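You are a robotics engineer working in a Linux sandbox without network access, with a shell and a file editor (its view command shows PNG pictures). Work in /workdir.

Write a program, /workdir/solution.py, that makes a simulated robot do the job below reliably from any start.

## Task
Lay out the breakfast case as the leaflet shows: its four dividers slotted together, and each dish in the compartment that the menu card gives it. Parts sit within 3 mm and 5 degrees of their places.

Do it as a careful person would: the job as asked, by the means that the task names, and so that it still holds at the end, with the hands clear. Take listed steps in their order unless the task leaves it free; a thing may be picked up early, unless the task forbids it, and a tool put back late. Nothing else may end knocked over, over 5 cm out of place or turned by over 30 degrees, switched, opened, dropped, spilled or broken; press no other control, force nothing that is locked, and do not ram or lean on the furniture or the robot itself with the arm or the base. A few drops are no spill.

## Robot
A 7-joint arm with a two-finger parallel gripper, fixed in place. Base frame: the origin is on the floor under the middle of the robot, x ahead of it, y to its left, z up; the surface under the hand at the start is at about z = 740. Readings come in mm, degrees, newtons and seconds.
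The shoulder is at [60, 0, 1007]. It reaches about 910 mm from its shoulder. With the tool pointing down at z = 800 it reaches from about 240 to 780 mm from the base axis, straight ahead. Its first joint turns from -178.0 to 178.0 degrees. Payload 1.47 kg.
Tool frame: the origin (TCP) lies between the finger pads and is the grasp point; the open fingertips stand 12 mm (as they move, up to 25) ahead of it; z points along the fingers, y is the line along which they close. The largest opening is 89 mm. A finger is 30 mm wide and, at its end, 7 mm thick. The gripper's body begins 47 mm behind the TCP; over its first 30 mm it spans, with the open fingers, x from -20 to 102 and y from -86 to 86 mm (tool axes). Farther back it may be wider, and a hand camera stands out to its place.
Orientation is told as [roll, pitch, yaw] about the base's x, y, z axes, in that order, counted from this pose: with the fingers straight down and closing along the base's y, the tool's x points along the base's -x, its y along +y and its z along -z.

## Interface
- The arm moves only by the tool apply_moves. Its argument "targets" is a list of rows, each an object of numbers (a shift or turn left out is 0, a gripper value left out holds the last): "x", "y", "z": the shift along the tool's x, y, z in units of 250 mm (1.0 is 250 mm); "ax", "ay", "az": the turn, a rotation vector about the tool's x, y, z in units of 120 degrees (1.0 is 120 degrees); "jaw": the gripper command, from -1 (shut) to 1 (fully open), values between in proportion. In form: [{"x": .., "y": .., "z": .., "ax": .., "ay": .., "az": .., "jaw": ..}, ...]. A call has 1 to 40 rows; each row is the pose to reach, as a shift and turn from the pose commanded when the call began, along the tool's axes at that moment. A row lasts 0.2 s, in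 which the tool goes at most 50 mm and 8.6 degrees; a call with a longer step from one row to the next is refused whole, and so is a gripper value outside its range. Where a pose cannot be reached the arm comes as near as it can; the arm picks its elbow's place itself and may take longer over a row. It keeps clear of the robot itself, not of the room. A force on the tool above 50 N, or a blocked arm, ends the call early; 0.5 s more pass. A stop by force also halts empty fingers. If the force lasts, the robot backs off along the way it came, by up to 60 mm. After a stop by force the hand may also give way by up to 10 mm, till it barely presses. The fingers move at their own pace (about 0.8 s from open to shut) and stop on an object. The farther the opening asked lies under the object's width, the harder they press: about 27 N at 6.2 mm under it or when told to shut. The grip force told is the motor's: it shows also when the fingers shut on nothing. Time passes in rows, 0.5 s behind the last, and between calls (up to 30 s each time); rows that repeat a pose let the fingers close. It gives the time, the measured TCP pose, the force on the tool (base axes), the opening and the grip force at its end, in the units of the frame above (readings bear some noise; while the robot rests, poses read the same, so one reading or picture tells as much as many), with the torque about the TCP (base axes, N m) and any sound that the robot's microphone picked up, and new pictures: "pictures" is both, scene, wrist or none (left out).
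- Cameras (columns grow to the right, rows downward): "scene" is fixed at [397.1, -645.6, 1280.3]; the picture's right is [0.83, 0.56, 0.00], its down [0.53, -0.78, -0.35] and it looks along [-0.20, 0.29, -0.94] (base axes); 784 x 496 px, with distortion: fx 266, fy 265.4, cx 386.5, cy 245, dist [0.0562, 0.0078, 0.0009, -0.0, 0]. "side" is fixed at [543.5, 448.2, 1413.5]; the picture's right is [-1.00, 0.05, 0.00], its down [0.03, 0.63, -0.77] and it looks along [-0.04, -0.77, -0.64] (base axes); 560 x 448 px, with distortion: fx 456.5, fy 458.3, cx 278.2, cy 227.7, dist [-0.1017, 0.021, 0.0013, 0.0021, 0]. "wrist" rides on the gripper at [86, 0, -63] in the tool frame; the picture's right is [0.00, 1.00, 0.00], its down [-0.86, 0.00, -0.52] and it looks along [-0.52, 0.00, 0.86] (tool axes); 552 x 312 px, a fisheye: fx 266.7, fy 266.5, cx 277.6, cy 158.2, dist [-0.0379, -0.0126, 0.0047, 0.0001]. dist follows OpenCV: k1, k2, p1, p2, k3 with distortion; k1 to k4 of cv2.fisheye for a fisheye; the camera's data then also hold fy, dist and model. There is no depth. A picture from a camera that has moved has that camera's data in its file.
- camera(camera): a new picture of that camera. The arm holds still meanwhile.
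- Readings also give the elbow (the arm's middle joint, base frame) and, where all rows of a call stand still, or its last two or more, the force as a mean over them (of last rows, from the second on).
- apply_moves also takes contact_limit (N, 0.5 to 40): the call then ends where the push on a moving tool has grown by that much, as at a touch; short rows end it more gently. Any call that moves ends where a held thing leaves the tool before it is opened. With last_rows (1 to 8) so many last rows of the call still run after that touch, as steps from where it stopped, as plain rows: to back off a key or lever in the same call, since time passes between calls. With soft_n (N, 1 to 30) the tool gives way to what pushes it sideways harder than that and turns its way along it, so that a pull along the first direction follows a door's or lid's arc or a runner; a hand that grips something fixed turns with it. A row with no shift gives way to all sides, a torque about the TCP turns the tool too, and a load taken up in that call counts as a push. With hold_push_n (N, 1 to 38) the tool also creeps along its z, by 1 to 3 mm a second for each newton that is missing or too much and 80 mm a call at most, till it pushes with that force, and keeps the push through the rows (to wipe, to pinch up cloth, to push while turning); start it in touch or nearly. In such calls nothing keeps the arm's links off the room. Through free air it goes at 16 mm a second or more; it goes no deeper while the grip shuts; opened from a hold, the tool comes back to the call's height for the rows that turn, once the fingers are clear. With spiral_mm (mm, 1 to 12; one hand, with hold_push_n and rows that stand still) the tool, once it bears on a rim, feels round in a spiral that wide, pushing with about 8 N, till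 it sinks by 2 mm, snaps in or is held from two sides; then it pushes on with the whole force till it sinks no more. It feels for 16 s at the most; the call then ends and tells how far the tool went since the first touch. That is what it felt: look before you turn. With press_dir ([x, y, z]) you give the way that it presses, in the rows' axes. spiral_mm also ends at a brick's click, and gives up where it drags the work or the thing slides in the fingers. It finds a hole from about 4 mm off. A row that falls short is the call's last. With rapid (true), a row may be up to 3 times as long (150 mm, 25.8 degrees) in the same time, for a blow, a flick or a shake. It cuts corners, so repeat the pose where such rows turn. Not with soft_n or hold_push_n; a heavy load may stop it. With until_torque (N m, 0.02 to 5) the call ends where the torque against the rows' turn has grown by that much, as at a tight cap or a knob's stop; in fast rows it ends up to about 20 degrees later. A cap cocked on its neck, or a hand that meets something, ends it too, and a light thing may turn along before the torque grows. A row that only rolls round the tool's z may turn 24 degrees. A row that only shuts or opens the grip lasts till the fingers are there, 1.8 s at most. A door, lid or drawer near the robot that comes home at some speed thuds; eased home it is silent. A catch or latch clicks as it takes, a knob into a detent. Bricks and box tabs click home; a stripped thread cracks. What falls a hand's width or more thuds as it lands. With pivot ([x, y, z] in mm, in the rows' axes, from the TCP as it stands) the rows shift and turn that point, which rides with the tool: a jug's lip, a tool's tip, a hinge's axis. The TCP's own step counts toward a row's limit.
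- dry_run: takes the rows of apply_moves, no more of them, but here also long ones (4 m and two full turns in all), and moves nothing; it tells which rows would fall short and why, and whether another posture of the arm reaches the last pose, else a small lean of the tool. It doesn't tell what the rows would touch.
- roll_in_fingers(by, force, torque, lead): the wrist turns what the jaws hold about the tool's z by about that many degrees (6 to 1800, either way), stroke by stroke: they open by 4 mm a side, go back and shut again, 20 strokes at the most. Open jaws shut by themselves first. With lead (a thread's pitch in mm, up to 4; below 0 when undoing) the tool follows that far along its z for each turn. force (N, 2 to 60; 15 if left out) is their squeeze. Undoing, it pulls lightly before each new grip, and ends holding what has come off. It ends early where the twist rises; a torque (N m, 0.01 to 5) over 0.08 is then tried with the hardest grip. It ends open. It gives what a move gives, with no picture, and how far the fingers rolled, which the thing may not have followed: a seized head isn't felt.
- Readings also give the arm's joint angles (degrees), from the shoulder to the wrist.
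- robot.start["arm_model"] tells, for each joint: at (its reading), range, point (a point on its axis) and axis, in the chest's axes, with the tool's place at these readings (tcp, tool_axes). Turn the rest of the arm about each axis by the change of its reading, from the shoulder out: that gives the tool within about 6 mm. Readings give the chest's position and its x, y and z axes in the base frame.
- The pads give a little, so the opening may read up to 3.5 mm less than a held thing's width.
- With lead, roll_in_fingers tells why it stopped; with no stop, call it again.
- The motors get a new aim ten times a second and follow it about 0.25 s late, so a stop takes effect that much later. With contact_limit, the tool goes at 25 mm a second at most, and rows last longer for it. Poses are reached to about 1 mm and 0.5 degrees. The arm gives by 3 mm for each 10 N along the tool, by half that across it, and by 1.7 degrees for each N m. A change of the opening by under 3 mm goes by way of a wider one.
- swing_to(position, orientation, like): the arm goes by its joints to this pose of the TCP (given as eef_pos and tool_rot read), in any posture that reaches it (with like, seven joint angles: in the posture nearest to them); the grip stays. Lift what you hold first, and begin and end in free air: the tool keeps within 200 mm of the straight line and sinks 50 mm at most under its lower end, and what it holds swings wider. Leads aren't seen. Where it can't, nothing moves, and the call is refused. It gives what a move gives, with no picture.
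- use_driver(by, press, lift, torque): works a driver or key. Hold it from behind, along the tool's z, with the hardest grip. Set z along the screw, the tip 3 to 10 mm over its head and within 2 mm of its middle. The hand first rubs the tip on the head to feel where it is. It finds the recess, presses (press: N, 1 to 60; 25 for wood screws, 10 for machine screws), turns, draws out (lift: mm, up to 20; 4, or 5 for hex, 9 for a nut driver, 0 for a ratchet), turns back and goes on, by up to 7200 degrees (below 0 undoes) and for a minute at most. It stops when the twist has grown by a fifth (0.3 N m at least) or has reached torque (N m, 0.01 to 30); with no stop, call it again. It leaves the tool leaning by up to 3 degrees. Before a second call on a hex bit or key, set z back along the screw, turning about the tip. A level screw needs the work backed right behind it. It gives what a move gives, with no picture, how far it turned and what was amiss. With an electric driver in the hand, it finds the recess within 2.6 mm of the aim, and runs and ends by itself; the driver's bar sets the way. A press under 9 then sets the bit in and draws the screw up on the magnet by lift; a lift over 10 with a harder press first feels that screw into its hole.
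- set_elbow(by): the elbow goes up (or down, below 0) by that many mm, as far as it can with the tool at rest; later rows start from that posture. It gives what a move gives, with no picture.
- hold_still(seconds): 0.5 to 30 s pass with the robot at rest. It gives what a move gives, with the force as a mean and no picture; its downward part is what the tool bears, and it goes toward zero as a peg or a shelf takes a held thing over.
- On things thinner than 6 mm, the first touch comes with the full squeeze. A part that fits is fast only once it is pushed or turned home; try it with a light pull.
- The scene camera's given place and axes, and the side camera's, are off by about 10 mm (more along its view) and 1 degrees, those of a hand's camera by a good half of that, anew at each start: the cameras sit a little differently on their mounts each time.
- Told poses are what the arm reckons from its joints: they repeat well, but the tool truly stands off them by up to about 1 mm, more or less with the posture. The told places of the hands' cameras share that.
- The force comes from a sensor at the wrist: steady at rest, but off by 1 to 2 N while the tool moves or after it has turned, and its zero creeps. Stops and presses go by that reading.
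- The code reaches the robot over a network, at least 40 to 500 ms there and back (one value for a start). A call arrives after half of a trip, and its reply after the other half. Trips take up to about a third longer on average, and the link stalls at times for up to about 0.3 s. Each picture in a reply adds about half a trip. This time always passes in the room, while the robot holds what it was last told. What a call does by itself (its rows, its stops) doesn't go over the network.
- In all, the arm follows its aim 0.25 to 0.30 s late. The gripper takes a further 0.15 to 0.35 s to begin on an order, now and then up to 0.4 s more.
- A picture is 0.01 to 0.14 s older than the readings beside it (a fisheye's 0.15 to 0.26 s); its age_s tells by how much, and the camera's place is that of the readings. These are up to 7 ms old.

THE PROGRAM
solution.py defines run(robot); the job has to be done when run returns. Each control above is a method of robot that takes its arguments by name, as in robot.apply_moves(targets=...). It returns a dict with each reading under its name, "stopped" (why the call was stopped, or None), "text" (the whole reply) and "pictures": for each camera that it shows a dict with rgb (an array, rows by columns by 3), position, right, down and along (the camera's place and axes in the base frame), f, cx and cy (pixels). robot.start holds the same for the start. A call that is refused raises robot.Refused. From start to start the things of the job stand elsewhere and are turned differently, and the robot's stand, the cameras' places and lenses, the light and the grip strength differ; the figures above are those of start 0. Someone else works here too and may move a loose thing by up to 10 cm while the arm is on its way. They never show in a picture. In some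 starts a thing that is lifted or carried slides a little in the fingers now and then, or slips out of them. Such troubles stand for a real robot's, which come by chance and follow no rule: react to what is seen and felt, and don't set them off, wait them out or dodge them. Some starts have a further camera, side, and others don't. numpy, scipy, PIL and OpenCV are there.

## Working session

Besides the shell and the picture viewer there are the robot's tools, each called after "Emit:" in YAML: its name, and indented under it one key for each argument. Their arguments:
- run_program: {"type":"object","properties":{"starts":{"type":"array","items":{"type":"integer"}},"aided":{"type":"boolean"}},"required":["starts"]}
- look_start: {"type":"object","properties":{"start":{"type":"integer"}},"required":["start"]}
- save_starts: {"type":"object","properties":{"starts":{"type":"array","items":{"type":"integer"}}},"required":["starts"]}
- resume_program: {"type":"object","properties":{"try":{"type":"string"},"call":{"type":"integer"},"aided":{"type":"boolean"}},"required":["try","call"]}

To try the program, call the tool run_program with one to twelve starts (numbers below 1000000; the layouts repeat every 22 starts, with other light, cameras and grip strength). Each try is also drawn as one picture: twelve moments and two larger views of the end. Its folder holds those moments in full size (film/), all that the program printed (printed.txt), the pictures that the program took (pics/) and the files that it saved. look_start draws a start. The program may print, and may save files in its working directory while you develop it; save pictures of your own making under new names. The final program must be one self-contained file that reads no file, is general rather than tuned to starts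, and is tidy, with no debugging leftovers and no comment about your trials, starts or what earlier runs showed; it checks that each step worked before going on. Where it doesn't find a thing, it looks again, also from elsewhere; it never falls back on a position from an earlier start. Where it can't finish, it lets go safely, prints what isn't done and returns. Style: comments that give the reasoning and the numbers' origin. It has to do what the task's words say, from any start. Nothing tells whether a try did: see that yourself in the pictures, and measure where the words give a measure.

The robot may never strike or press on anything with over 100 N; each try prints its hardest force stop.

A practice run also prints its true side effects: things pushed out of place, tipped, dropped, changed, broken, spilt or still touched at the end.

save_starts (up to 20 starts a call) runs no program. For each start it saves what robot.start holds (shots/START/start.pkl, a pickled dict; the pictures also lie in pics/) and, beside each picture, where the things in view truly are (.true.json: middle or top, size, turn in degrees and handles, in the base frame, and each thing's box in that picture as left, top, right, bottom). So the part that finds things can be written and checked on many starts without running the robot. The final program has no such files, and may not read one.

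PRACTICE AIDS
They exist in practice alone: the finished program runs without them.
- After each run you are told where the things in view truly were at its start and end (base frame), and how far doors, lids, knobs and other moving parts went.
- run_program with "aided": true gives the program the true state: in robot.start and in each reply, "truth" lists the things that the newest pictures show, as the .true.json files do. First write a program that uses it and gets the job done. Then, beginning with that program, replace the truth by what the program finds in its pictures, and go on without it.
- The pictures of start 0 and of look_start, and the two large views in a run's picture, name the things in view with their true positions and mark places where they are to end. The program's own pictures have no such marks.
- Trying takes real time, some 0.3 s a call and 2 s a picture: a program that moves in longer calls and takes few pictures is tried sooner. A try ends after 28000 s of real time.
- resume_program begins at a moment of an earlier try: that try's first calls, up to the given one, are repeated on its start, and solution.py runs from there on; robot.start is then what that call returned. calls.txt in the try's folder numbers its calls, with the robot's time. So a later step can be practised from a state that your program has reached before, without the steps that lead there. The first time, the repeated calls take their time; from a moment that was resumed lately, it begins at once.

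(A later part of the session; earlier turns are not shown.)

```bash
cd /workdir; grep -B2 "held thing" runs/009*/out.txt runs/010*/out.txt | grep -v "cmd" | grep -v '^--' | sed 's/runs.//; s/.out.txt//' | cut -c1-135
```

```text
009_start52-   REL over long red divider [15.6 10.8 76.2] [546.0, 108.0, 774.0] -87.0 8 [748.0, 801.0] 0.0 15.5 []
009_start52:   REL over long red divider [15.3 10.9 76.1] [546.0, 108.0, 774.0] -87.0 8 [748.0, 801.0] 0.0 15.6 ['stopped in row 1: the
009_start54-   REL grip teal [ 0.1  0.2 30.6] [388.0, -40.0, 762.0] 28.0 0 [740.0, 785.0] 51.4 28.3 []
009_start54:   REL lift teal [-0.3 25.  98.6] [364.0, -37.0, 762.0] 27.0 0 [740.0, 785.0] 0.0 21.6 ['stopped in row 5: the held thing l
009_start58-   REL lift yellow [10.2 82.5 90.4] [215.0, -73.0, 770.0] -44.0 94 [742.0, 798.0] 40.0 0.0 []
009_start58:   REL over yellow [11.6 85.6 95.3] [213.0, -72.0, 765.0] -164.0 87 [736.0, 793.0] 0.0 16.9 ['stopped in row 2: the held th
009_start63-   REL grip purple [ -1.9 -17.   47.7] [607.0, -364.0, 762.0] -106.0 0 [740.0, 785.0] 0.0 22.2 []
009_start63:   REL lift purple [ -0.3 -21.4  51.3] [606.0, -364.0, 762.0] -106.0 0 [740.0, 785.0] 0.0 22.6 ['stopped in row 3: the held
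009_start63-   REL grip white [-3.1 -7.  47.6] [669.0, -369.0, 762.0] -118.0 0 [740.0, 785.0] 0.0 21.7 []
009_start63:   REL lift white [-2.1 -9.9 53.8] [669.0, -369.0, 762.0] -118.0 0 [740.0, 785.0] 0.0 21.1 ['stopped in row 3: the held thi
010_start18-    trace #118 [ 296. -653.  762.] [0.6 0.6 0.  0.  0.  0. ] q0.74 green dis err [-0.5 -0.1  0.5]  tilt 0
010_start18-set_down green #119 cpu15 [-70. 693. 793.   2.   0.  10.]
010_start18:  #120 t242 [295.9, -651.9, 865.3] F [0.3, -0.1, 0.0] M [0.02, 0.03, 0.0] w 0.0 stopped in row 4: the held thing left the t
010_start18-    trace #179 [ 489. -242.  762.] [ 1.1 -0.4  0.   0.   0.   0. ] q0.74 blue dish err [-1.2  0.4  0.5]  tilt 0
010_start18-set_down blue #180 cpu17 [-29. 493. 793.   1.   0.  -0.]
010_start18:  #181 t346 [489.7, -241.8, 865.3] F [0.0, 0.0, -0.1] M [0.0, 0.0, -0.01] w 0.0 stopped in row 4: the held thing left the t
```

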